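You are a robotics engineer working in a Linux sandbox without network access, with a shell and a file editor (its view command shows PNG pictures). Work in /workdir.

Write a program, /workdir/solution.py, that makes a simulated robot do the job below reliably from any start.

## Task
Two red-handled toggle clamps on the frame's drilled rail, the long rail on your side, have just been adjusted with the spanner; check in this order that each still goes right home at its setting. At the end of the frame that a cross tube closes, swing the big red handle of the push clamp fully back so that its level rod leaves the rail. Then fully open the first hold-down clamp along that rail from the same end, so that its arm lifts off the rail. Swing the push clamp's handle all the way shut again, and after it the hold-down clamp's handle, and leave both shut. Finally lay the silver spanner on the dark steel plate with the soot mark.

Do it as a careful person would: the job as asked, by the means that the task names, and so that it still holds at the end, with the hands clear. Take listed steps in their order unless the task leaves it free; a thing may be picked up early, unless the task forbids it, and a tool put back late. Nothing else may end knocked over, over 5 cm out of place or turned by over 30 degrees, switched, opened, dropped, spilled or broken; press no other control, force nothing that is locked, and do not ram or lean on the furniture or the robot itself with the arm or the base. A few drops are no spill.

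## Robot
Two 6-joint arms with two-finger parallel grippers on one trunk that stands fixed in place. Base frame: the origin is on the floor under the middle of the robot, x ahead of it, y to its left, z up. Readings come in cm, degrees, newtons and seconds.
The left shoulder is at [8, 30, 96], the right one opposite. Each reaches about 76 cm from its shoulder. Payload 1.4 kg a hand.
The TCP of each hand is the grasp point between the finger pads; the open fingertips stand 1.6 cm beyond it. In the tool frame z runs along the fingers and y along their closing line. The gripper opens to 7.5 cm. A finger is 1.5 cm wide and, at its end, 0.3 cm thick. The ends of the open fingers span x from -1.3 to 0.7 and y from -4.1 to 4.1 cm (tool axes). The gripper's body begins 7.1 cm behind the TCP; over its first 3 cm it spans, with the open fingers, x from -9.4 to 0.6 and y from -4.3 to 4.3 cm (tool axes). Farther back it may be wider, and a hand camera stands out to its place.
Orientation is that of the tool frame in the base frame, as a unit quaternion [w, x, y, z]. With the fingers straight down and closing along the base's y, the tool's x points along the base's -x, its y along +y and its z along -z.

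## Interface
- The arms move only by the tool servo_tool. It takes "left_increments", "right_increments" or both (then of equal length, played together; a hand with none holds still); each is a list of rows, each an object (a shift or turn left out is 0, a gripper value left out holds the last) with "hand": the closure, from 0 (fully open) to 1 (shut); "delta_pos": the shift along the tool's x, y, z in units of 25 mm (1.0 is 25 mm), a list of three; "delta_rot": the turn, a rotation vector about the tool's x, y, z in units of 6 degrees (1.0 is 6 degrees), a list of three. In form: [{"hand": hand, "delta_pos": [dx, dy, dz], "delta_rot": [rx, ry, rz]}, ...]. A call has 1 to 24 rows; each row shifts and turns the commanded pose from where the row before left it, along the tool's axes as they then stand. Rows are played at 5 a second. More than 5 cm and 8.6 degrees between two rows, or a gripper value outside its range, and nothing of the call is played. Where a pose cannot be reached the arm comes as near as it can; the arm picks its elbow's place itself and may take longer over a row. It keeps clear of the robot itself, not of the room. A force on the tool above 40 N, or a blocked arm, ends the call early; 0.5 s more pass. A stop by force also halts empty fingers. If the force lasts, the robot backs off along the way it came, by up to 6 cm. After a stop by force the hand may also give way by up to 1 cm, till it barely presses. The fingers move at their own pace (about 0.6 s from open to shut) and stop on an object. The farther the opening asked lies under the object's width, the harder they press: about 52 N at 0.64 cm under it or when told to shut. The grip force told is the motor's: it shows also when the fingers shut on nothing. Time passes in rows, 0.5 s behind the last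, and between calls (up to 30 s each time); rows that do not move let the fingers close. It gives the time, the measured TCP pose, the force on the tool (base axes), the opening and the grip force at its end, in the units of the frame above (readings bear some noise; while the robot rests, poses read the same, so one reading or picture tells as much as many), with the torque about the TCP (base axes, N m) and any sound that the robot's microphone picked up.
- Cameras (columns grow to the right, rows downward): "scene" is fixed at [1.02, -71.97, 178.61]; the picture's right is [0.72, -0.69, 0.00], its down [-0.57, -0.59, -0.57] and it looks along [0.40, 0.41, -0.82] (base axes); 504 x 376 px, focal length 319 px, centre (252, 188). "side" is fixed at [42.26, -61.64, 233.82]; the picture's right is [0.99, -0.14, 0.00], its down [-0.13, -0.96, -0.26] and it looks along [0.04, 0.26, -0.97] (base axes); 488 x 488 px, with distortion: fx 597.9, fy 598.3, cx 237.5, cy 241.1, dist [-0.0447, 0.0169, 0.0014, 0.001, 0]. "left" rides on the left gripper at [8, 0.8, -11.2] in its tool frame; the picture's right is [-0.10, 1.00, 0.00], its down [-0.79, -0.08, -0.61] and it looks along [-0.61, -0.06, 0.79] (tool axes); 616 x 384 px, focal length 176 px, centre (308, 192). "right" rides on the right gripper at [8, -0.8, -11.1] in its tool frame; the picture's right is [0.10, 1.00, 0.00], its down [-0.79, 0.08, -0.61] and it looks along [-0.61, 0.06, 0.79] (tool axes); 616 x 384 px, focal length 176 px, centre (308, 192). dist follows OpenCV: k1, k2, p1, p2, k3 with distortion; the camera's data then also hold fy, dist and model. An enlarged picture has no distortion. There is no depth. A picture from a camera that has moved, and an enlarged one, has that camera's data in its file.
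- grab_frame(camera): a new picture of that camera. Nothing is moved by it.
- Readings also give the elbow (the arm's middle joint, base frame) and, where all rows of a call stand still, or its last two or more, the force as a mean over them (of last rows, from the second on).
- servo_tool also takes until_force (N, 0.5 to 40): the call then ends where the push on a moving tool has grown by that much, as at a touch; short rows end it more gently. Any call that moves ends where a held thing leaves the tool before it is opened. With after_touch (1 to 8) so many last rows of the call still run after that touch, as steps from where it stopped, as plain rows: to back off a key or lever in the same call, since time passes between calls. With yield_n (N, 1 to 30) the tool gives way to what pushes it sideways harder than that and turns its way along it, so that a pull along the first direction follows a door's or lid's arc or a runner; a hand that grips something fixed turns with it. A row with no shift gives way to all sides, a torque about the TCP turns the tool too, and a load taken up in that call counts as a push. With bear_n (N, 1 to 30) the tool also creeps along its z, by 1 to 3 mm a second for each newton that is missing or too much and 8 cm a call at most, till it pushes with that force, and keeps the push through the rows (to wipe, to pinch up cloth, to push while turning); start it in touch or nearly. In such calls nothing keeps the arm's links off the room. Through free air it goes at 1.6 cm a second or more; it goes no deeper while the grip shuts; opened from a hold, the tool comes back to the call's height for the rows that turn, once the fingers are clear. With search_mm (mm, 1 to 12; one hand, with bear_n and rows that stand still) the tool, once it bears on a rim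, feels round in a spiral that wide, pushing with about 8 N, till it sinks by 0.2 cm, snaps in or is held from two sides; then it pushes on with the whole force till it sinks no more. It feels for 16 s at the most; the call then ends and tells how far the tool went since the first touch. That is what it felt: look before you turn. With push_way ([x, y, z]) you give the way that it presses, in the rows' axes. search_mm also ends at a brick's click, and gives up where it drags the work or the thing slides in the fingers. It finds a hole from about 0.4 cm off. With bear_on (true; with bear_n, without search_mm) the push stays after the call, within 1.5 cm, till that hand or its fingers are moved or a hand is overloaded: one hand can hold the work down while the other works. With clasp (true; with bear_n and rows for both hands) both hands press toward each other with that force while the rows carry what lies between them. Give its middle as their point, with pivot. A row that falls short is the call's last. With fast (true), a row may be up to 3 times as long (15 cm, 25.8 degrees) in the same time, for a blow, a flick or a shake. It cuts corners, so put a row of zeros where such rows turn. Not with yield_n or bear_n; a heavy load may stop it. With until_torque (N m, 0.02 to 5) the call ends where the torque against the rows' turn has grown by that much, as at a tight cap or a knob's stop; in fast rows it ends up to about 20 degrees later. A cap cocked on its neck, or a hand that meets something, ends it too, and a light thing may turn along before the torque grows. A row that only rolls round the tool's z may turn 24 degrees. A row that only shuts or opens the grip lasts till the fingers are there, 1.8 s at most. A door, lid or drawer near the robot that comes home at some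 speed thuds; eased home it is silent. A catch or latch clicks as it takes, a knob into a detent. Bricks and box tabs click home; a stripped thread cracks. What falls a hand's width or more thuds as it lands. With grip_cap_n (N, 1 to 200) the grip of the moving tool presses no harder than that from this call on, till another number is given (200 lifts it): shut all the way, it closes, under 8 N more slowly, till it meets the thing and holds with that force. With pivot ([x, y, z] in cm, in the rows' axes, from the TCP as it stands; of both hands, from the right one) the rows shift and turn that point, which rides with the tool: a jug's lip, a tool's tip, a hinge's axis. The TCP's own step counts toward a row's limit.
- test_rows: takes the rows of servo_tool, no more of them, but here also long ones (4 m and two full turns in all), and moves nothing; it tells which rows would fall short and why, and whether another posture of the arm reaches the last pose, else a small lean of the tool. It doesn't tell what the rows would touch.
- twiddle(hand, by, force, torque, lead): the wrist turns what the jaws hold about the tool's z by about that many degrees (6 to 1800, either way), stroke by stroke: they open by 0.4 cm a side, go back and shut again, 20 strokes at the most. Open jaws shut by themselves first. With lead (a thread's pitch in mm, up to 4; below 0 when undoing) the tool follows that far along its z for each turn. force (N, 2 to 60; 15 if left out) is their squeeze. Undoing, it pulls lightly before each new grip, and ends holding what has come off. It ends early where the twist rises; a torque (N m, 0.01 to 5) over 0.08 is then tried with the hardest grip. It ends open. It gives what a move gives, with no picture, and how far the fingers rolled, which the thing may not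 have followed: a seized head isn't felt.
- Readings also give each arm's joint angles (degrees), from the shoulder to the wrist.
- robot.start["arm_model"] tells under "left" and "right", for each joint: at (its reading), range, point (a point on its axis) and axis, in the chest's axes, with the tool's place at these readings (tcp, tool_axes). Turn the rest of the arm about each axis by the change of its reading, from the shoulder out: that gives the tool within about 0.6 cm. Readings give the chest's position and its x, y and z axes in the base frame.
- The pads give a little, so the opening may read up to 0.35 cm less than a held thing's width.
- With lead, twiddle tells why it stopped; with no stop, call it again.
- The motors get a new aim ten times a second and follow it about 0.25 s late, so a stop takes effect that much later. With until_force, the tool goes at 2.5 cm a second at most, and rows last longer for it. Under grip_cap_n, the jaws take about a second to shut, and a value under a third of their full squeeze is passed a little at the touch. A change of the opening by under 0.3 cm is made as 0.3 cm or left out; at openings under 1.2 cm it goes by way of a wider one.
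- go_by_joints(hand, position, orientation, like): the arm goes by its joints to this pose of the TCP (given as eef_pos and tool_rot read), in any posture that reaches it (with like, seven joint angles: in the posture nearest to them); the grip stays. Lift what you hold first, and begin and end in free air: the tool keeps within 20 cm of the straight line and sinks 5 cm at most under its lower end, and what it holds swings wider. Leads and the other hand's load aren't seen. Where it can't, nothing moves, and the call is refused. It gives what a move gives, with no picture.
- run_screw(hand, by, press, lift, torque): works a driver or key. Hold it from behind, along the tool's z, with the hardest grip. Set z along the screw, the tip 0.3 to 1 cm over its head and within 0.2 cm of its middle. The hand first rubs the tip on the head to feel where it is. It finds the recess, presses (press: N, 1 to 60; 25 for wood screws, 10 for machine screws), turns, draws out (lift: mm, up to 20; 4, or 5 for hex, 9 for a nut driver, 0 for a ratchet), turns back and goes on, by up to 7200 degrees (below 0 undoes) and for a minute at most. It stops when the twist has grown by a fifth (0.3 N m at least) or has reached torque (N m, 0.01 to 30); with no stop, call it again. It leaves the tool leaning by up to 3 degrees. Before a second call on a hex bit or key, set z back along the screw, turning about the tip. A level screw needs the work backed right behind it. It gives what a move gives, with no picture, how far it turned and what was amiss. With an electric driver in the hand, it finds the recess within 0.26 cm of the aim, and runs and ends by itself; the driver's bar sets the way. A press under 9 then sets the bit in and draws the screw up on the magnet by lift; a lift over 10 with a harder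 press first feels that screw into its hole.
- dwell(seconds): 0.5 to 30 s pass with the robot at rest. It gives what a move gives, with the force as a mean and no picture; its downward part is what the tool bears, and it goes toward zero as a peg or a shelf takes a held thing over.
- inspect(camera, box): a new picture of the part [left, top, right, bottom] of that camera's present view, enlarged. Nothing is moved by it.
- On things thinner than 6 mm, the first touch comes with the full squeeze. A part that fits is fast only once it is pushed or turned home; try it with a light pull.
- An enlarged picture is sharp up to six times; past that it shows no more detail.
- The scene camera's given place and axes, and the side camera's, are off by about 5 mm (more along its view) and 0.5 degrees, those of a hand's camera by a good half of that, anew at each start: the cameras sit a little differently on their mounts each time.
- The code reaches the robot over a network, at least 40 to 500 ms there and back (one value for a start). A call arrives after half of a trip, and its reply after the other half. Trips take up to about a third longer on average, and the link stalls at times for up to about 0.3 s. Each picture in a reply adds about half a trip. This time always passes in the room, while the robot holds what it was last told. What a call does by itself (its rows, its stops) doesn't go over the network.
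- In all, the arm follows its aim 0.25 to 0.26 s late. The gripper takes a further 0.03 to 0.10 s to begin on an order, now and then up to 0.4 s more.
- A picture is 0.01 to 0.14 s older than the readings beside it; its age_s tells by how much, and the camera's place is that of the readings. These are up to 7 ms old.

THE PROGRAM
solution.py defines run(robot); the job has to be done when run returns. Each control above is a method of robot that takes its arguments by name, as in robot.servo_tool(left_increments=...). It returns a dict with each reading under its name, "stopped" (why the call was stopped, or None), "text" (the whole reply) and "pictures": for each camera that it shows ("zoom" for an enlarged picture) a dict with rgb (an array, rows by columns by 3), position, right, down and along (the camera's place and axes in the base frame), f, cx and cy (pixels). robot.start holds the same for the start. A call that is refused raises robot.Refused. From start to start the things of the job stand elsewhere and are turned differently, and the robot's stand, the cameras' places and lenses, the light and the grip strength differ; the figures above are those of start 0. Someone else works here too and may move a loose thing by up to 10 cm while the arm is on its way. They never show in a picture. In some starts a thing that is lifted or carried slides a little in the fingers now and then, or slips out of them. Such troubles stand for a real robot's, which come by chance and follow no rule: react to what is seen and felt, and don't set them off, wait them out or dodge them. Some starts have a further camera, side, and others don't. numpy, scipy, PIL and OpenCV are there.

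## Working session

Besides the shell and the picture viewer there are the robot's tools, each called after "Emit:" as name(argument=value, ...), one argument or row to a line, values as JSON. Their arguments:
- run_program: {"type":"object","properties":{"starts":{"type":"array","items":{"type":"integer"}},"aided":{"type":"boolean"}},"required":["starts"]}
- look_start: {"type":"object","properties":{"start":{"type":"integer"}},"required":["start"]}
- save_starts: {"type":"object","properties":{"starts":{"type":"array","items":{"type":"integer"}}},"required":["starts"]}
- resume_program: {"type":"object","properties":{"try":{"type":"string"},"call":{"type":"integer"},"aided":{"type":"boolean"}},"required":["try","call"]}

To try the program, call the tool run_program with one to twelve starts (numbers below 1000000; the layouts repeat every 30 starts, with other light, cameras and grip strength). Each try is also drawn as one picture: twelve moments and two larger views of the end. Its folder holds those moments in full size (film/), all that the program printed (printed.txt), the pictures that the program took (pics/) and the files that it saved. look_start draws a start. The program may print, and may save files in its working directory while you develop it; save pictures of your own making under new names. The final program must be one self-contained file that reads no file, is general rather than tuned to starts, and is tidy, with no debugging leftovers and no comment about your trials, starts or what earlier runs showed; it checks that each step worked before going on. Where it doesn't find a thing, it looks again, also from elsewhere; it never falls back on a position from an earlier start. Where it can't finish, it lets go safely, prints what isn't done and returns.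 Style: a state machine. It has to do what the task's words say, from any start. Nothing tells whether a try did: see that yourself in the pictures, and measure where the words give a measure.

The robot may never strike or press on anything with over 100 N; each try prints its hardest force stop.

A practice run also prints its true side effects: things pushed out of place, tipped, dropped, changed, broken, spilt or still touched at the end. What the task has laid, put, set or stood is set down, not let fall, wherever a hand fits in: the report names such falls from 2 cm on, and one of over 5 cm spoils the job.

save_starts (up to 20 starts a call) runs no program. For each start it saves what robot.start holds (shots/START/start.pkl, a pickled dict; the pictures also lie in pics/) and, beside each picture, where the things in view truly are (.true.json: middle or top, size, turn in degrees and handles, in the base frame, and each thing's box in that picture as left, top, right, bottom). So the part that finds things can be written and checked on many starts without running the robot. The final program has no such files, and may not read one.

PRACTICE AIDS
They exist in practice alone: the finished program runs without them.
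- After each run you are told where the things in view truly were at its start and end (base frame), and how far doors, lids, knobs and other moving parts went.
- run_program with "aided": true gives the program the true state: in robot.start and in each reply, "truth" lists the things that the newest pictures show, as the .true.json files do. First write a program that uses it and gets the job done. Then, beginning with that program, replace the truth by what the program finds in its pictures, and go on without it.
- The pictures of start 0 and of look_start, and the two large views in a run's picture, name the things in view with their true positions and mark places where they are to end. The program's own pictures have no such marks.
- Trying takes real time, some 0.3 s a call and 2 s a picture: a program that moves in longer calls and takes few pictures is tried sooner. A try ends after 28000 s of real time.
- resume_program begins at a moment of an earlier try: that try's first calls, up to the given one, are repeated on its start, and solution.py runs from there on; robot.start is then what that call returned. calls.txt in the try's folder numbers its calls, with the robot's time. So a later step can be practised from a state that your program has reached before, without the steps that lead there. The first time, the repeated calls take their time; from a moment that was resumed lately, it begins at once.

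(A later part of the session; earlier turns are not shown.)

Emit:
run_program(
  starts=[249021,252001,255002,258004,261006,264008,267009,270010,273012,276014],
)

```text
start 249021: the program ran to its end; ended at 512 s after 320 calls; force stops 0; side effects: none; picture: runs/045_start249021/film.png
truly, at the start (base frame, cm): near push clamp middle [69.5, 9.3, 95.4], turned to -0.0 degrees (shut 0.0, open 115.0); drilled rail near clamp middle [50.1, 29.5, 96.2], turned to -0.0 degrees (shut 0.0, open 62.0); spanner middle [53.9, -34.8, 76.3], turned -14.0 degrees; wide test plate middle [73.3, -19.9, 76.2], turned 127.0 degrees; tape measure middle [46.7, -42.4, 79.3], turned 75.0 degrees; far push clamp middle [32.4, 46.3, 95.4], turned to -0.0 degrees (shut 0.0, open 115.0); anti-spatter spray trigger middle [40.9, -48.1, 94.0], turned to -0.0 degrees (shut 0.0, open 20.0); far push clamp plunger middle [34.4, 48.2, 91.2], slid to 0.04 (shut 0.0, open 3.0); anti-spatter spray middle [39.6, -50.9, 87.2], turned -115.0 degrees; degreaser spray trigger middle [54.1, -49.8, 94.0], turned to -0.0 degrees (shut 0.0, open 20.0); degreaser spray middle [52.0, -52.0, 87.2], turned -135.0 degrees; drilled rail near clamp bar middle [56.4, 35.7, 96.2], turned to 0.0 degrees (shut 0.0, open 90.0); plain cross tube middle [48.6, 62.5, 91.0], turned 45.0 degrees; cross tube clamp bar middle [47.2, 64.2, 96.2], turned to 0.0 degrees (shut 0.0, open 90.0); drilled steel rail middle [25.5, 68.7, 91.0], turned 45.0 degrees; drilled rail far clamp middle [14.6, 65.0, 96.2], turned to -0.0 degrees (shut 0.0, open 62.0)
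truly, at the end (base frame, cm): near push clamp middle [69.5, 9.3, 95.4], turned to -0.0 degrees (shut 0.0, open 115.0); drilled rail near clamp middle [50.1, 29.5, 96.2], turned to -0.0 degrees (shut 0.0, open 62.0); spanner middle [73.7, -19.8, 76.7], turned -4.0 degrees; wide test plate middle [73.3, -19.9, 76.2], turned 127.0 degrees; far push clamp middle [32.4, 46.3, 95.4], turned to -0.0 degrees (shut 0.0, open 115.0); far push clamp plunger middle [34.4, 48.2, 91.2], slid to 0.04 (shut 0.0, open 3.0); anti-spatter spray trigger middle [40.9, -48.1, 94.0], turned to -0.0 degrees (shut 0.0, open 20.0); drilled rail far clamp middle [14.6, 65.0, 96.2], turned to -0.0 degrees (shut 0.0, open 62.0); cross tube clamp bar middle [47.2, 64.2, 96.2], turned to 0.0 degrees (shut 0.0, open 90.0); drilled rail near clamp bar middle [56.4, 35.7, 96.2], turned to 0.0 degrees (shut 0.0, open 90.0); cross tube clamp middle [41.0, 70.4, 96.2], turned to -0.0 degrees (shut 0.0, open 62.0); drilled rail far clamp bar middle [21.0, 71.4, 96.7], turned to 0.0 degrees (shut 0.0, open 90.0); drilled steel rail middle [25.5, 68.7, 91.0], turned 45.0 degrees; plain cross tube middle [48.6, 62.5, 91.0], turned 45.0 degrees; degreaser spray trigger middle [54.1, -49.8, 94.0], turned to -0.0 degrees (shut 0.0, open 20.0); anti-spatter spray middle [39.6, -50.9, 87.2], turned -115.0 degrees
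truly, parts that move: near push clamp turns from 0 (shut) to 115 (open) degrees: -0 at the start, -0 to 114.6 on the way, -0 at the end; drilled rail near clamp turns from 0 (shut) to 62 (open) degrees: -0 at the start, -0 to 62 on the way, -0 at the end; far push clamp turns from 0 (shut) to 115 (open) degrees: -0 at the start, -0 to -0 on the way, -0 at the end; anti-spatter spray trigger turns from 0 (shut) to 20 (open) degrees: -0 at the start, -0 to -0 on the way, -0 at the end; far push clamp plunger slides from 0 (shut) to 30 (open) mm: 0.4 at the start, 0.4 to 0.4 on the way, 0.4 at the end; degreaser spray trigger turns from 0 (shut) to 20 (open) degrees: -0 at the start, -0 to -0 on the way, -0 at the end; drilled rail near clamp bar turns from 0 (shut) to 90 (open) degrees: 0 at the start, 0 to 90 on the way, 0 at the end; cross tube clamp bar turns from 0 (shut) to 90 (open) degrees: 0 at the start, 0 to 0 on the way, 0 at the end
Both clamps were opened fully and are shut again; the spanner lies on the plate.

start 252001: the program ran to its end; ended at 380 s after 260 calls; force stops 0; side effects: none; picture: runs/045_start252001/film.png
truly, at the start (base frame, cm): near push clamp middle [65.7, -27.6, 95.4], turned to -0.0 degrees (shut 0.0, open 115.0); drilled rail near clamp middle [66.3, 0.4, 96.2], turned to -0.0 degrees (shut 0.0, open 62.0); spanner middle [45.3, -43.8, 76.5], turned 4.0 degrees; wide test plate middle [69.8, -49.4, 76.2], turned -101.0 degrees; far push clamp middle [65.7, 24.8, 95.4], turned to -0.0 degrees (shut 0.0, open 115.0); near push clamp plunger middle [68.4, -27.6, 91.2], slid to 0.04 (shut 0.0, open 3.0); far push clamp plunger middle [68.4, 24.8, 91.2], slid to 0.04 (shut 0.0, open 3.0); tape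 measure middle [13.0, -48.0, 79.3], turned 30.0 degrees; drilled rail far clamp middle [66.3, 50.6, 96.2], turned to -0.0 degrees (shut 0.0, open 62.0); rubber mallet middle [32.0, -66.0, 78.9], turned 0.0 degrees; degreaser spray trigger middle [13.1, -58.5, 94.0], turned to -0.0 degrees (shut 0.0, open 20.0); anti-spatter spray trigger middle [4.9, -48.0, 94.0], turned to -0.0 degrees (shut 0.0, open 20.0); drilled steel rail middle [76.6, 45.5, 91.0], turned 0.0 degrees; drilled rail far clamp bar middle [75.4, 50.6, 96.7], turned to 0.0 degrees (shut 0.0, open 90.0); degreaser spray middle [10.0, -58.5, 87.2], turned -180.0 degrees; long flat bar middle [59.0, -66.0, 76.3], turned -3.0 degrees
truly, at the end (base frame, cm): near push clamp middle [65.7, -27.6, 95.4], turned to -0.0 degrees (shut 0.0, open 115.0); drilled rail near clamp middle [66.3, 0.4, 96.2], turned to -0.0 degrees (shut 0.0, open 62.0); spanner middle [69.6, -49.2, 76.7], turned 2.0 degrees; wide test plate middle [69.8, -49.4, 76.2], turned -101.0 degrees; anti-spatter spray trigger middle [4.9, -48.0, 94.0], turned to -0.0 degrees (shut 0.0, open 20.0); drilled rail far clamp middle [66.3, 50.6, 96.2], turned to -0.0 degrees (shut 0.0, open 62.0); degreaser spray trigger middle [13.1, -58.5, 94.0], turned to -0.0 degrees (shut 0.0, open 20.0); near push clamp plunger middle [68.4, -27.6, 91.2], slid to 0.04 (shut 0.0, open 3.0); far push clamp middle [65.7, 24.8, 95.4], turned to -0.0 degrees (shut 0.0, open 115.0); tape measure middle [13.0, -48.0, 79.3], turned 30.0 degrees
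truly, parts that move: near push clamp turns from 0 (shut) to 115 (open) degrees: -0 at the start, -0 to 115 on the way, -0 at the end; drilled rail near clamp turns from 0 (shut) to 62 (open) degrees: -0 at the start, -0 to 62 on the way, -0 at the end; far push clamp turns from 0 (shut) to 115 (open) degrees: -0 at the start, -0 to -0 on the way, -0 at the end; near push clamp plunger slides from 0 (shut) to 30 (open) mm: 0.4 at the start, 0.4 to 30 on the way, 0.4 at the end; far push clamp plunger slides from 0 (shut) to 30 (open) mm: 0.4 at the start, 0.4 to 0.4 on the way, 0.4 at the end; drilled rail far clamp turns from 0 (shut) to 62 (open) degrees: -0 at the start, -0 to -0 on the way, -0 at the end; degreaser spray trigger turns from 0 (shut) to 20 (open) degrees: -0 at the start, -0 to -0 on the way, -0 at the end; anti-spatter spray trigger turns from 0 (shut) to 20 (open) degrees: -0 at the start, -0 to -0 on the way, -0 at the end
Both clamps were opened fully and are shut again; the spanner lies on the plate.

start 255002: the program ran to its end; ended at 541 s after 275 calls; force stops 0; side effects: none; picture: runs/045_start255002/film.png
truly, at the start (base frame, cm): near push clamp middle [65.7, -27.6, 95.4], turned to -0.0 degrees (shut 0.0, open 115.0); drilled rail near clamp middle [66.3, 0.4, 96.2], turned to -0.0 degrees (shut 0.0, open 62.0); spanner middle [38.3, -52.0, 76.5], turned -168.0 degrees; wide test plate middle [56.8, -47.6, 76.2], turned 97.0 degrees; far push clamp middle [65.7, 24.8, 95.4], turned to -0.0 degrees (shut 0.0, open 115.0); near push clamp plunger middle [68.4, -27.6, 91.2], slid to 0.04 (shut 0.0, open 3.0); far push clamp plunger middle [68.4, 24.8, 91.2], slid to 0.04 (shut 0.0, open 3.0);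 tape measure middle [13.0, -48.0, 79.3], turned 30.0 degrees; drilled rail far clamp middle [66.3, 50.6, 96.2], turned to -0.0 degrees (shut 0.0, open 62.0); rubber mallet middle [32.0, -66.0, 78.9], turned 0.0 degrees; anti-spatter spray trigger middle [4.9, -48.0, 94.0], turned to -0.0 degrees (shut 0.0, open 20.0); drilled steel rail middle [76.6, 45.5, 91.0], turned 0.0 degrees; drilled rail far clamp bar middle [75.4, 50.6, 96.7], turned to 0.0 degrees (shut 0.0, open 90.0); degreaser spray middle [10.0, -58.5, 87.2], turned -180.0 degrees; long flat bar middle [59.0, -66.0, 76.3], turned -3.0 degrees; anti-spatter spray middle [2.0, -49.0, 87.2], turned -160.0 degrees
truly, at the end (base frame, cm): near push clamp middle [65.7, -27.6, 95.4], turned to -0.0 degrees (shut 0.0, open 115.0); drilled rail near clamp middle [66.3, 0.4, 96.2], turned to -0.0 degrees (shut 0.0, open 62.0); spanner middle [56.8, -48.0, 76.8], turned -93.0 degrees; wide test plate middle [56.7, -47.6, 76.2], turned 97.0 degrees; degreaser spray trigger middle [13.1, -58.5, 94.0], turned to -0.0 degrees (shut 0.0, open 20.0); anti-spatter spray trigger middle [4.9, -48.0, 94.0], turned to -0.0 degrees (shut 0.0, open 20.0); drilled rail far clamp middle [66.3, 50.6, 96.2], turned to -0.0 degrees (shut 0.0, open 62.0); tape measure middle [13.0, -48.0, 79.3], turned 30.0 degrees; near push clamp plunger middle [68.4, -27.6, 91.2], slid to 0.04 (shut 0.0, open 3.0); degreaser spray middle [10.0, -58.5, 87.2], turned -180.0 degrees; far push clamp middle [65.7, 24.8, 95.4], turned to -0.0 degrees (shut 0.0, open 115.0)
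truly, parts that move: near push clamp turns from 0 (shut) to 115 (open) degrees: -0 at the start, -0 to 115 on the way, -0 at the end; drilled rail near clamp turns from 0 (shut) to 62 (open) degrees: -0 at the start, -0 to 62 on the way, -0 at the end; far push clamp turns from 0 (shut) to 115 (open) degrees: -0 at the start, -0 to -0 on the way, -0 at the end; near push clamp plunger slides from 0 (shut) to 30 (open) mm: 0.4 at the start, 0.4 to 30 on the way, 0.4 at the end; far push clamp plunger slides from 0 (shut) to 30 (open) mm: 0.4 at the start, 0.4 to 0.4 on the way, 0.4 at the end; drilled rail far clamp turns from 0 (shut) to 62 (open) degrees: -0 at the start, -0 to -0 on the way, -0 at the end; anti-spatter spray trigger turns from 0 (shut) to 20 (open) degrees: -0 at the start, -0 to -0 on the way, -0 at the end; drilled rail far clamp bar turns from 0 (shut) to 90 (open) degrees: 0 at the start, 0 to 0 on the way, 0 at the end
Both clamps were opened fully and are shut again; the spanner lies on the plate.

start 258004: the program ran to its end; ended at 449 s after 271 calls; force stops 0; side effects: none; picture: runs/045_start258004/film.png
truly, at the start (base frame, cm): near push clamp middle [60.7, -32.6, 95.4], turned to -0.0 degrees (shut 0.0, open 115.0); drilled rail near clamp middle [61.3, -4.6, 96.2], turned to -0.0 degrees (shut 0.0, open 62.0); spanner middle [21.0, -52.7, 76.3], turned -114.0 degrees; wide test plate middle [45.0, -52.0, 76.2], turned 148.0 degrees; near push clamp plunger middle [63.4, -32.6, 91.2], slid to 0.04 (shut 0.0, open 3.0); far push clamp middle [60.7, 19.8, 95.4], turned to -0.0 degrees (shut 0.0, open 115.0); far push clamp plunger middle [63.4, 19.8, 91.2], slid to 0.04 (shut 0.0, open 3.0);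 drilled rail far clamp middle [61.3, 45.6, 96.2], turned to -0.0 degrees (shut 0.0, open 62.0); drilled steel rail middle [71.6, 40.5, 91.0], turned 0.0 degrees; drilled rail far clamp bar middle [70.4, 45.6, 96.7], turned to 0.0 degrees (shut 0.0, open 90.0); tape measure middle [8.0, -53.0, 79.3], turned 30.0 degrees; drilled rail near clamp bar middle [70.1, -4.6, 96.2], turned to 0.0 degrees (shut 0.0, open 90.0); rubber mallet middle [27.0, -71.0, 78.9], turned 0.0 degrees; end tube clamp bar middle [83.0, -30.0, 96.2], turned to 0.0 degrees (shut 0.0, open 90.0); end tube clamp middle [83.0, -21.2, 96.2], turned to -0.0 degrees (shut 0.0, open 62.0)
truly, at the end (base frame, cm): near push clamp middle [60.7, -32.6, 95.4], turned to -0.0 degrees (shut 0.0, open 115.0); drilled rail near clamp middle [61.3, -4.6, 96.2], turned to -0.0 degrees (shut 0.0, open 62.0); spanner middle [45.2, -52.3, 76.8], turned -43.0 degrees; wide test plate middle [45.0, -52.0, 76.2], turned 148.0 degrees; drilled rail far clamp middle [61.3, 45.6, 96.2], turned to -0.0 degrees (shut 0.0, open 62.0); near push clamp plunger middle [63.4, -32.6, 91.2], slid to 0.04 (shut 0.0, open 3.0); far push clamp middle [60.7, 19.8, 95.4], turned to -0.0 degrees (shut 0.0, open 115.0); drilled rail far clamp bar middle [70.4, 45.6, 96.7], turned to 0.0 degrees (shut 0.0, open 90.0)
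truly, parts that move: near push clamp turns from 0 (shut) to 115 (open) degrees: -0 at the start, -0 to 115 on the way, -0 at the end; drilled rail near clamp turns from 0 (shut) to 62 (open) degrees: -0 at the start, -0 to 62 on the way, -0 at the end; near push clamp plunger slides from 0 (shut) to 30 (open) mm: 0.4 at the start, 0.4 to 30 on the way, 0.4 at the end; far push clamp turns from 0 (shut) to 115 (open) degrees: -0 at the start, -0 to -0 on the way, -0 at the end; far push clamp plunger slides from 0 (shut) to 30 (open) mm: 0.4 at the start, 0.4 to 0.4 on the way, 0.4 at the end; drilled rail far clamp turns from 0 (shut) to 62 (open) degrees: -0 at the start, -0 to -0 on the way, -0 at the end; drilled rail far clamp bar turns from 0 (shut) to 90 (open) degrees: 0 at the start, 0 to 0 on the way, 0 at the end; drilled rail near clamp bar turns from 0 (shut) to 90 (open) degrees: 0 at the start, 0 to 90 on the way, 0 at the end
Both clamps were opened fully and are shut again; the spanner lies on the plate.

start 261006: the program ran to its end; ended at 464 s after 268 calls; force stops 0; side effects: none; picture: runs/045_start261006/film.png
truly, at the start (base frame, cm): near push clamp middle [65.7, -32.6, 95.4], turned to -0.0 degrees (shut 0.0, open 115.0); drilled rail near clamp middle [66.3, -4.6, 96.2], turned to -0.0 degrees (shut 0.0, open 62.0); spanner middle [30.3, -52.8, 76.4], turned 92.0 degrees; wide test plate middle [55.8, -52.8, 76.2], turned -27.0 degrees; far push clamp middle [65.7, 19.8, 95.4], turned to -0.0 degrees (shut 0.0, open 115.0); near push clamp plunger middle [68.4, -32.6, 91.2], slid to 0.04 (shut 0.0, open 3.0); far push clamp plunger middle [68.4, 19.8, 91.2], slid to 0.04 (shut 0.0, open 3.0); drilled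 rail far clamp middle [66.3, 45.6, 96.2], turned to -0.0 degrees (shut 0.0, open 62.0); tape measure middle [13.0, -53.0, 79.3], turned 30.0 degrees; drilled steel rail middle [76.6, 40.5, 91.0], turned 0.0 degrees; drilled rail far clamp bar middle [75.4, 45.6, 96.7], turned to 0.0 degrees (shut 0.0, open 90.0); anti-spatter spray trigger middle [4.9, -53.0, 94.0], turned to -0.0 degrees (shut 0.0, open 20.0); rubber mallet middle [32.0, -71.0, 78.9], turned 0.0 degrees; degreaser spray trigger middle [13.1, -63.5, 94.0], turned to -0.0 degrees (shut 0.0, open 20.0); drilled rail near clamp bar middle [75.1, -4.6, 96.2], turned to 0.0 degrees (shut 0.0, open 90.0)
truly, at the end (base frame, cm): near push clamp middle [65.7, -32.6, 95.4], turned to -0.0 degrees (shut 0.0, open 115.0); drilled rail near clamp middle [66.3, -4.6, 96.2], turned to -0.0 degrees (shut 0.0, open 62.0); spanner middle [54.6, -52.5, 76.8], turned 143.0 degrees; wide test plate middle [55.8, -52.8, 76.2], turned -27.0 degrees; anti-spatter spray trigger middle [4.9, -53.0, 94.0], turned to -0.0 degrees (shut 0.0, open 20.0); degreaser spray trigger middle [13.1, -63.5, 94.0], turned to -0.0 degrees (shut 0.0, open 20.0); drilled rail far clamp middle [66.3, 45.6, 96.2], turned to -0.0 degrees (shut 0.0, open 62.0); near push clamp plunger middle [68.4, -32.6, 91.2], slid to 0.04 (shut 0.0, open 3.0); tape measure middle [13.0, -53.0, 79.3], turned 30.0 degrees
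truly, parts that move: near push clamp turns from 0 (shut) to 115 (open) degrees: -0 at the start, -0 to 115 on the way, -0 at the end; drilled rail near clamp turns from 0 (shut) to 62 (open) degrees: -0 at the start, -0 to 62 on the way, -0 at the end; far push clamp turns from 0 (shut) to 115 (open) degrees: -0 at the start, -0 to -0 on the way, -0 at the end; near push clamp plunger slides from 0 (shut) to 30 (open) mm: 0.4 at the start, 0.4 to 30 on the way, 0.4 at the end; far push clamp plunger slides from 0 (shut) to 30 (open) mm: 0.4 at the start, 0.4 to 0.4 on the way, 0.4 at the end; drilled rail far clamp turns from 0 (shut) to 62 (open) degrees: -0 at the start, -0 to -0 on the way, -0 at the end; drilled rail far clamp bar turns from 0 (shut) to 90 (open) degrees: 0 at the start, 0 to 0 on the way, 0 at the end; anti-spatter spray trigger turns from 0 (shut) to 20 (open) degrees: -0 at the start, -0 to -0 on the way, -0 at the end
Both clamps were opened fully and are shut again; the spanner lies on the plate.

start 264008: the program ran to its end; ended at 388 s after 258 calls; force stops 0; side effects: none; picture: runs/045_start264008/film.png
truly, at the start (base frame, cm): near push clamp middle [65.7, -27.6, 95.4], turned to -0.0 degrees (shut 0.0, open 115.0); drilled rail near clamp middle [66.3, 0.4, 96.2], turned to -0.0 degrees (shut 0.0, open 62.0); spanner middle [48.7, -48.6, 76.5], turned 119.0 degrees; wide test plate middle [65.2, -44.1, 76.2], turned -91.0 degrees; far push clamp middle [65.7, 24.8, 95.4], turned to -0.0 degrees (shut 0.0, open 115.0); near push clamp plunger middle [68.4, -27.6, 91.2], slid to 0.04 (shut 0.0, open 3.0); far push clamp plunger middle [68.4, 24.8, 91.2], slid to 0.04 (shut 0.0, open 3.0); tape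 measure middle [13.0, -48.0, 79.3], turned 30.0 degrees; drilled rail far clamp middle [66.3, 50.6, 96.2], turned to -0.0 degrees (shut 0.0, open 62.0); rubber mallet middle [32.0, -66.0, 78.9], turned 0.0 degrees; degreaser spray trigger middle [13.1, -58.5, 94.0], turned to -0.0 degrees (shut 0.0, open 20.0); anti-spatter spray trigger middle [4.9, -48.0, 94.0], turned to -0.0 degrees (shut 0.0, open 20.0); drilled steel rail middle [76.6, 45.5, 91.0], turned 0.0 degrees; drilled rail far clamp bar middle [75.4, 50.6, 96.7], turned to 0.0 degrees (shut 0.0, open 90.0); degreaser spray middle [10.0, -58.5, 87.2], turned -180.0 degrees; long flat bar middle [59.0, -66.0, 76.3], turned -3.0 degrees
truly, at the end (base frame, cm): near push clamp middle [65.7, -27.6, 95.4], turned to -0.0 degrees (shut 0.0, open 115.0); drilled rail near clamp middle [66.3, 0.4, 96.2], turned to -0.0 degrees (shut 0.0, open 62.0); spanner middle [64.9, -44.4, 76.7], turned 151.0 degrees; wide test plate middle [65.2, -44.1, 76.2], turned -91.0 degrees; anti-spatter spray trigger middle [4.9, -48.0, 94.0], turned to -0.0 degrees (shut 0.0, open 20.0); degreaser spray trigger middle [13.1, -58.5, 94.0], turned to -0.0 degrees (shut 0.0, open 20.0); near push clamp plunger middle [68.4, -27.6, 91.2], slid to 0.04 (shut 0.0, open 3.0); drilled rail far clamp middle [66.3, 50.6, 96.2], turned to -0.0 degrees (shut 0.0, open 62.0); tape measure middle [13.0, -48.0, 79.3], turned 30.0 degrees; far push clamp middle [65.7, 24.8, 95.4], turned to -0.0 degrees (shut 0.0, open 115.0)
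truly, parts that move: near push clamp turns from 0 (shut) to 115 (open) degrees: -0 at the start, -0 to 115 on the way, -0 at the end; drilled rail near clamp turns from 0 (shut) to 62 (open) degrees: -0 at the start, -0 to 62 on the way, -0 at the end; far push clamp turns from 0 (shut) to 115 (open) degrees: -0 at the start, -0 to -0 on the way, -0 at the end; near push clamp plunger slides from 0 (shut) to 30 (open) mm: 0.4 at the start, 0.4 to 30 on the way, 0.4 at the end; far push clamp plunger slides from 0 (shut) to 30 (open) mm: 0.4 at the start, 0.4 to 0.4 on the way, 0.4 at the end; drilled rail far clamp turns from 0 (shut) to 62 (open) degrees: -0 at the start, -0 to -0 on the way, -0 at the end; degreaser spray trigger turns from 0 (shut) to 20 (open) degrees: -0 at the start, -0 to -0 on the way, -0 at the end; anti-spatter spray trigger turns from 0 (shut) to 20 (open) degrees: -0 at the start, -0 to -0 on the way, -0 at the end
Both clamps were opened fully and are shut again; the spanner lies on the plate.

start 267009: the program ran to its end; ended at 426 s after 282 calls; force stops 0; side effects: none; picture: runs/045_start267009/film.png
truly, at the start (base frame, cm): near push clamp middle [65.7, -27.6, 95.4], turned to -0.0 degrees (shut 0.0, open 115.0); drilled rail near clamp middle [66.3, 0.4, 96.2], turned to -0.0 degrees (shut 0.0, open 62.0); spanner middle [30.2, -46.5, 76.5], turned 43.0 degrees; wide test plate middle [65.3, -50.4, 76.2], turned -44.0 degrees; far push clamp middle [65.7, 24.8, 95.4], turned to -0.0 degrees (shut 0.0, open 115.0); near push clamp plunger middle [68.4, -27.6, 91.2], slid to 0.04 (shut 0.0, open 3.0); far push clamp plunger middle [68.4, 24.8, 91.2], slid to 0.04 (shut 0.0, open 3.0); tape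 measure middle [13.0, -48.0, 79.3], turned 30.0 degrees; drilled rail far clamp middle [66.3, 50.6, 96.2], turned to -0.0 degrees (shut 0.0, open 62.0); rubber mallet middle [32.0, -66.0, 78.9], turned 0.0 degrees; degreaser spray trigger middle [13.1, -58.5, 94.0], turned to -0.0 degrees (shut 0.0, open 20.0); anti-spatter spray trigger middle [4.9, -48.0, 94.0], turned to -0.0 degrees (shut 0.0, open 20.0); drilled steel rail middle [76.6, 45.5, 91.0], turned 0.0 degrees; degreaser spray middle [10.0, -58.5, 87.2], turned -180.0 degrees; drilled rail far clamp bar middle [75.4, 50.6, 96.7], turned to 0.0 degrees (shut 0.0, open 90.0); long flat bar middle [59.0, -66.0, 76.3], turned -3.0 degrees
truly, at the end (base frame, cm): near push clamp middle [65.7, -27.6, 95.4], turned to -0.0 degrees (shut 0.0, open 115.0); drilled rail near clamp middle [66.3, 0.4, 96.2], turned to -0.0 degrees (shut 0.0, open 62.0); spanner middle [65.7, -50.9, 76.8], turned -32.0 degrees; wide test plate middle [65.3, -50.4, 76.2], turned -44.0 degrees; degreaser spray trigger middle [13.1, -58.5, 94.0], turned to -0.0 degrees (shut 0.0, open 20.0); anti-spatter spray trigger middle [4.9, -48.0, 94.0], turned to -0.0 degrees (shut 0.0, open 20.0); tape measure middle [13.0, -48.0, 79.3], turned 30.0 degrees; drilled rail far clamp middle [66.3, 50.6, 96.2], turned to -0.0 degrees (shut 0.0, open 62.0); near push clamp plunger middle [68.4, -27.6, 91.2], slid to 0.04 (shut 0.0, open 3.0); degreaser spray middle [10.0, -58.5, 87.2], turned -180.0 degrees; anti-spatter spray middle [2.0, -49.0, 87.2], turned -160.0 degrees
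truly, parts that move: near push clamp turns from 0 (shut) to 115 (open) degrees: -0 at the start, -0 to 115 on the way, -0 at the end; drilled rail near clamp turns from 0 (shut) to 62 (open) degrees: -0 at the start, -0 to 62 on the way, -0 at the end; far push clamp turns from 0 (shut) to 115 (open) degrees: -0 at the start, -0 to -0 on the way, -0 at the end; near push clamp plunger slides from 0 (shut) to 30 (open) mm: 0.4 at the start, 0.4 to 30 on the way, 0.4 at the end; far push clamp plunger slides from 0 (shut) to 30 (open) mm: 0.4 at the start, 0.4 to 0.4 on the way, 0.4 at the end; drilled rail far clamp turns from 0 (shut) to 62 (open) degrees: -0 at the start, -0 to -0 on the way, -0 at the end; degreaser spray trigger turns from 0 (shut) to 20 (open) degrees: -0 at the start, -0 to -0 on the way, -0 at the end; anti-spatter spray trigger turns from 0 (shut) to 20 (open) degrees: -0 at the start, -0 to -0 on the way, -0 at the end
Both clamps were opened fully and are shut again; the spanner lies on the plate.

start 270010: the program ran to its end; ended at 449 s after 262 calls; force stops 0; side effects: none; picture: runs/045_start270010/film.png
truly, at the start (base frame, cm): near push clamp middle [65.7, -32.6, 95.4], turned to -0.0 degrees (shut 0.0, open 115.0); drilled rail near clamp middle [66.3, -4.6, 96.2], turned to -0.0 degrees (shut 0.0, open 62.0); spanner middle [30.8, -53.0, 76.4], turned 89.0 degrees; wide test plate middle [49.5, -55.4, 76.2], turned -85.0 degrees; far push clamp middle [65.7, 19.8, 95.4], turned to -0.0 degrees (shut 0.0, open 115.0); near push clamp plunger middle [68.4, -32.6, 91.2], slid to 0.04 (shut 0.0, open 3.0); far push clamp plunger middle [68.4, 19.8, 91.2], slid to 0.04 (shut 0.0, open 3.0);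 drilled rail far clamp middle [66.3, 45.6, 96.2], turned to -0.0 degrees (shut 0.0, open 62.0); tape measure middle [13.0, -53.0, 79.3], turned 30.0 degrees; drilled steel rail middle [76.6, 40.5, 91.0], turned 0.0 degrees; drilled rail far clamp bar middle [75.4, 45.6, 96.7], turned to 0.0 degrees (shut 0.0, open 90.0); anti-spatter spray trigger middle [4.9, -53.0, 94.0], turned to -0.0 degrees (shut 0.0, open 20.0); rubber mallet middle [32.0, -71.0, 78.9], turned 0.0 degrees; degreaser spray trigger middle [13.1, -63.5, 94.0], turned to -0.0 degrees (shut 0.0, open 20.0); drilled rail near clamp bar middle [75.1, -4.6, 96.2], turned to 0.0 degrees (shut 0.0, open 90.0)
truly, at the end (base frame, cm): near push clamp middle [65.7, -32.6, 95.4], turned to -0.0 degrees (shut 0.0, open 115.0); drilled rail near clamp middle [66.3, -4.6, 96.2], turned to -0.0 degrees (shut 0.0, open 62.0); spanner middle [49.4, -55.1, 76.7], turned 103.0 degrees; wide test plate middle [49.5, -55.4, 76.2], turned -85.0 degrees; degreaser spray trigger middle [13.1, -63.5, 94.0], turned to -0.0 degrees (shut 0.0, open 20.0); anti-spatter spray trigger middle [4.9, -53.0, 94.0], turned to -0.0 degrees (shut 0.0, open 20.0); degreaser spray middle [10.0, -63.5, 87.2], turned -180.0 degrees; tape measure middle [13.0, -53.0, 79.3], turned 30.0 degrees; anti-spatter spray middle [2.0, -54.0, 87.2], turned -160.0 degrees; drilled rail far clamp middle [66.3, 45.6, 96.2], turned to -0.0 degrees (shut 0.0, open 62.0); rubber mallet middle [32.0, -71.0, 78.9], turned 0.0 degrees
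truly, parts that move: near push clamp turns from 0 (shut) to 115 (open) degrees: -0 at the start, -0 to 115 on the way, -0 at the end; drilled rail near clamp turns from 0 (shut) to 62 (open) degrees: -0 at the start, -0 to 62 on the way, -0 at the end; far push clamp turns from 0 (shut) to 115 (open) degrees: -0 at the start, -0 to -0 on the way, -0 at the end; near push clamp plunger slides from 0 (shut) to 30 (open) mm: 0.4 at the start, 0.4 to 30 on the way, 0.4 at the end; far push clamp plunger slides from 0 (shut) to 30 (open) mm: 0.4 at the start, 0.4 to 0.4 on the way, 0.4 at the end; drilled rail far clamp turns from 0 (shut) to 62 (open) degrees: -0 at the start, -0 to -0 on the way, -0 at the end; drilled rail far clamp bar turns from 0 (shut) to 90 (open) degrees: 0 at the start, 0 to 0 on the way, 0 at the end; anti-spatter spray trigger turns from 0 (shut) to 20 (open) degrees: -0 at the start, -0 to -0 on the way, -0 at the end
Both clamps were opened fully and are shut again; the spanner lies on the plate.

start 273012: the program ran to its end; ended at 378 s after 264 calls; force stops 0; side effects: none; picture: runs/045_start273012/film.png
truly, at the start (base frame, cm): near push clamp middle [60.7, -27.6, 95.4], turned to -0.0 degrees (shut 0.0, open 115.0); drilled rail near clamp middle [61.3, 0.4, 96.2], turned to -0.0 degrees (shut 0.0, open 62.0); spanner middle [30.8, -54.4, 76.5], turned -166.0 degrees; wide test plate middle [61.0, -41.4, 76.2], turned -111.0 degrees; far push clamp middle [60.7, 24.8, 95.4], turned to -0.0 degrees (shut 0.0, open 115.0); near push clamp plunger middle [63.4, -27.6, 91.2], slid to 0.04 (shut 0.0, open 3.0); far push clamp plunger middle [63.4, 24.8, 91.2], slid to 0.04 (shut 0.0, open 3.0);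 drilled rail far clamp middle [61.3, 50.6, 96.2], turned to -0.0 degrees (shut 0.0, open 62.0); drilled steel rail middle [71.6, 45.5, 91.0], turned 0.0 degrees; tape measure middle [8.0, -48.0, 79.3], turned 30.0 degrees; rubber mallet middle [27.0, -66.0, 78.9], turned 0.0 degrees; drilled rail far clamp bar middle [70.4, 50.6, 96.7], turned to 0.0 degrees (shut 0.0, open 90.0); long flat bar middle [54.0, -66.0, 76.3], turned -3.0 degrees; degreaser spray trigger middle [8.1, -58.5, 94.0], turned to -0.0 degrees (shut 0.0, open 20.0); drilled rail near clamp bar middle [70.1, 0.4, 96.2], turned to 0.0 degrees (shut 0.0, open 90.0); anti-spatter spray trigger middle [-0.1, -48.0, 94.0], turned to -0.0 degrees (shut 0.0, open 20.0)
truly, at the end (base frame, cm): near push clamp middle [60.7, -27.6, 95.4], turned to -0.0 degrees (shut 0.0, open 115.0); drilled rail near clamp middle [61.3, 0.4, 96.2], turned to -0.0 degrees (shut 0.0, open 62.0); spanner middle [60.8, -41.8, 76.8], turned -129.0 degrees; wide test plate middle [61.0, -41.4, 76.2], turned -111.0 degrees; drilled rail far clamp middle [61.3, 50.6, 96.2], turned to -0.0 degrees (shut 0.0, open 62.0); near push clamp plunger middle [63.4, -27.6, 91.2], slid to 0.04 (shut 0.0, open 3.0); far push clamp middle [60.7, 24.8, 95.4], turned to -0.0 degrees (shut 0.0, open 115.0); anti-spatter spray trigger middle [-0.1, -48.0, 94.0], turned to -0.0 degrees (shut 0.0, open 20.0); degreaser spray trigger middle [8.1, -58.5, 94.0], turned to -0.0 degrees (shut 0.0, open 20.0)
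truly, parts that move: near push clamp turns from 0 (shut) to 115 (open) degrees: -0 at the start, -0 to 115 on the way, -0 at the end; drilled rail near clamp turns from 0 (shut) to 62 (open) degrees: -0 at the start, -0 to 62 on the way, -0 at the end; far push clamp turns from 0 (shut) to 115 (open) degrees: -0 at the start, -0 to -0 on the way, -0 at the end; near push clamp plunger slides from 0 (shut) to 30 (open) mm: 0.4 at the start, 0.4 to 30 on the way, 0.4 at the end; far push clamp plunger slides from 0 (shut) to 30 (open) mm: 0.4 at the start, 0.4 to 0.4 on the way, 0.4 at the end; drilled rail far clamp turns from 0 (shut) to 62 (open) degrees: -0 at the start, -0 to -0 on the way, -0 at the end; drilled rail far clamp bar turns from 0 (shut) to 90 (open) degrees: 0 at the start, 0 to 0 on the way, 0 at the end; degreaser spray trigger turns from 0 (shut) to 20 (open) degrees: -0 at the start, -0 to -0 on the way, -0 at the end
Both clamps were opened fully and are shut again; the spanner lies on the plate.

start 276014: the program ran to its end; ended at 513 s after 315 calls; force stops 0; side effects: none; picture: runs/045_start276014/film.png
truly, at the start (base frame, cm): near push clamp middle [60.7, -27.6, 95.4], turned to -0.0 degrees (shut 0.0, open 115.0); drilled rail near clamp middle [61.3, 0.4, 96.2], turned to -0.0 degrees (shut 0.0, open 62.0); spanner middle [24.7, -47.7, 76.5], turned 37.0 degrees; wide test plate middle [63.8, -42.9, 76.2], turned 28.0 degrees; far push clamp middle [60.7, 24.8, 95.4], turned to -0.0 degrees (shut 0.0, open 115.0); near push clamp plunger middle [63.4, -27.6, 91.2], slid to 0.04 (shut 0.0, open 3.0); far push clamp plunger middle [63.4, 24.8, 91.2], slid to 0.04 (shut 0.0, open 3.0); drilled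 rail far clamp middle [61.3, 50.6, 96.2], turned to -0.0 degrees (shut 0.0, open 62.0); drilled steel rail middle [71.6, 45.5, 91.0], turned 0.0 degrees; rubber mallet middle [27.0, -66.0, 78.9], turned 0.0 degrees; tape measure middle [8.0, -48.0, 79.3], turned 30.0 degrees; drilled rail far clamp bar middle [70.4, 50.6, 96.7], turned to 0.0 degrees (shut 0.0, open 90.0); long flat bar middle [54.0, -66.0, 76.3], turned -3.0 degrees; degreaser spray trigger middle [8.1, -58.5, 94.0], turned to -0.0 degrees (shut 0.0, open 20.0); drilled rail near clamp bar middle [70.1, 0.4, 96.2], turned to 0.0 degrees (shut 0.0, open 90.0); anti-spatter spray trigger middle [-0.1, -48.0, 94.0], turned to -0.0 degrees (shut 0.0, open 20.0)
truly, at the end (base frame, cm): near push clamp middle [60.7, -27.6, 95.4], turned to -0.0 degrees (shut 0.0, open 115.0); drilled rail near clamp middle [61.3, 0.4, 96.2], turned to -0.0 degrees (shut 0.0, open 62.0); spanner middle [63.9, -43.0, 76.9], turned 0.0 degrees; wide test plate middle [63.8, -42.9, 76.2], turned 28.0 degrees; near push clamp plunger middle [63.4, -27.6, 91.2], slid to 0.04 (shut 0.0, open 3.0); drilled rail far clamp middle [61.3, 50.6, 96.2], turned to -0.0 degrees (shut 0.0, open 62.0); far push clamp middle [60.7, 24.8, 95.4], turned to -0.0 degrees (shut 0.0, open 115.0); degreaser spray trigger middle [8.1, -58.5, 94.0], turned to -0.0 degrees (shut 0.0, open 20.0)
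truly, parts that move: near push clamp turns from 0 (shut) to 115 (open) degrees: -0 at the start, -0 to 115 on the way, -0 at the end; drilled rail near clamp turns from 0 (shut) to 62 (open) degrees: -0 at the start, -0 to 62 on the way, -0 at the end; far push clamp turns from 0 (shut) to 115 (open) degrees: -0 at the start, -0 to -0 on the way, -0 at the end; near push clamp plunger slides from 0 (shut) to 30 (open) mm: 0.4 at the start, 0.4 to 30 on the way, 0.4 at the end; far push clamp plunger slides from 0 (shut) to 30 (open) mm: 0.4 at the start, 0.4 to 0.4 on the way, 0.4 at the end; drilled rail far clamp turns from 0 (shut) to 62 (open) degrees: -0 at the start, -0 to -0 on the way, -0 at the end; drilled rail far clamp bar turns from 0 (shut) to 90 (open) degrees: 0 at the start, 0 to 0 on the way, 0 at the end; degreaser spray trigger turns from 0 (shut) to 20 (open) degrees: -0 at the start, -0 to -0 on the way, -0 at the end
Both clamps were opened fully and are shut again; the spanner lies on the plate.
```

```bash
cd /workdir/dev; cmp final_045.py ../solution.py && echo same; cat > pat2.py <<'E'
import sys,glob,re
for d in sorted(glob.glob(f'/workdir/runs/{sys.argv[1]}_start*')):
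    s=''.join({'s':'.','g':'G','i':'i'}[l.split()[-1][0]] if 'go_by' not in l else 'J' for l in open(d+'/calls.txt'))
    p=[l.strip() for l in open(d+'/printed.txt') if l.strip() and not l.startswith('Both')]
    print(d.split('start')[-1],'legs per carry:',[m.count('G') for m in re.findall(r'G\.{6,}G((?:\.G)+)\.{5,}',s)],p,s[-75:])
E
python3 pat2.py 045
```

```text
same
249021 legs per carry: [2, 8] [] ............Gi.Gi...G................G.G.G.G.G.G.G.G.G.............Gi.Gi...
252001 legs per carry: [7] [] ...............iiii.Gi.ii.Gi..G.........G.G.G.G.G.G.G.G.............Gi.Gi..
255002 legs per carry: [8] [] ......iiii..Gi..ii.Gi...G...........G.G.G.G.G.G.G.G.G..............Gi.Gi...
258004 legs per carry: [9] [] ......iiii..Giii.Gi....G.........G.G.G.G.G.G.G.G.G.G...............Gi.Gi...
261006 legs per carry: [9] [] ........iiii..Giii.Gi...G..........G.G.G.G.G.G.G.G.G.G.............Gi.Gi...
264008 legs per carry: [6] [] Gi..............iii..Giii.Gi...G...........G.G.G.G.G.G.G...........Gi.Gi...
267009 legs per carry: [10] [] Giii..Gi..G..Giii.Gi..G..........G.G.G.G.G.G.G.G.G.G.G..............Gi.Gi..
270010 legs per carry: [6] [] i.............iiii.Gi.ii..Gi...G..........G.G.G.G.G.G.G.............Gi.Gi..
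273012 legs per carry: [9] [] ......iiii..Giii.Gi...G..........G.G.G.G.G.G.G.G.G.G...............Gi.Gi...
276014 legs per carry: [8, 6] [] .G.G.G.G...............Gi.Gi...G........G.G.G.G.G.G.G..............Gi.Gi...
```

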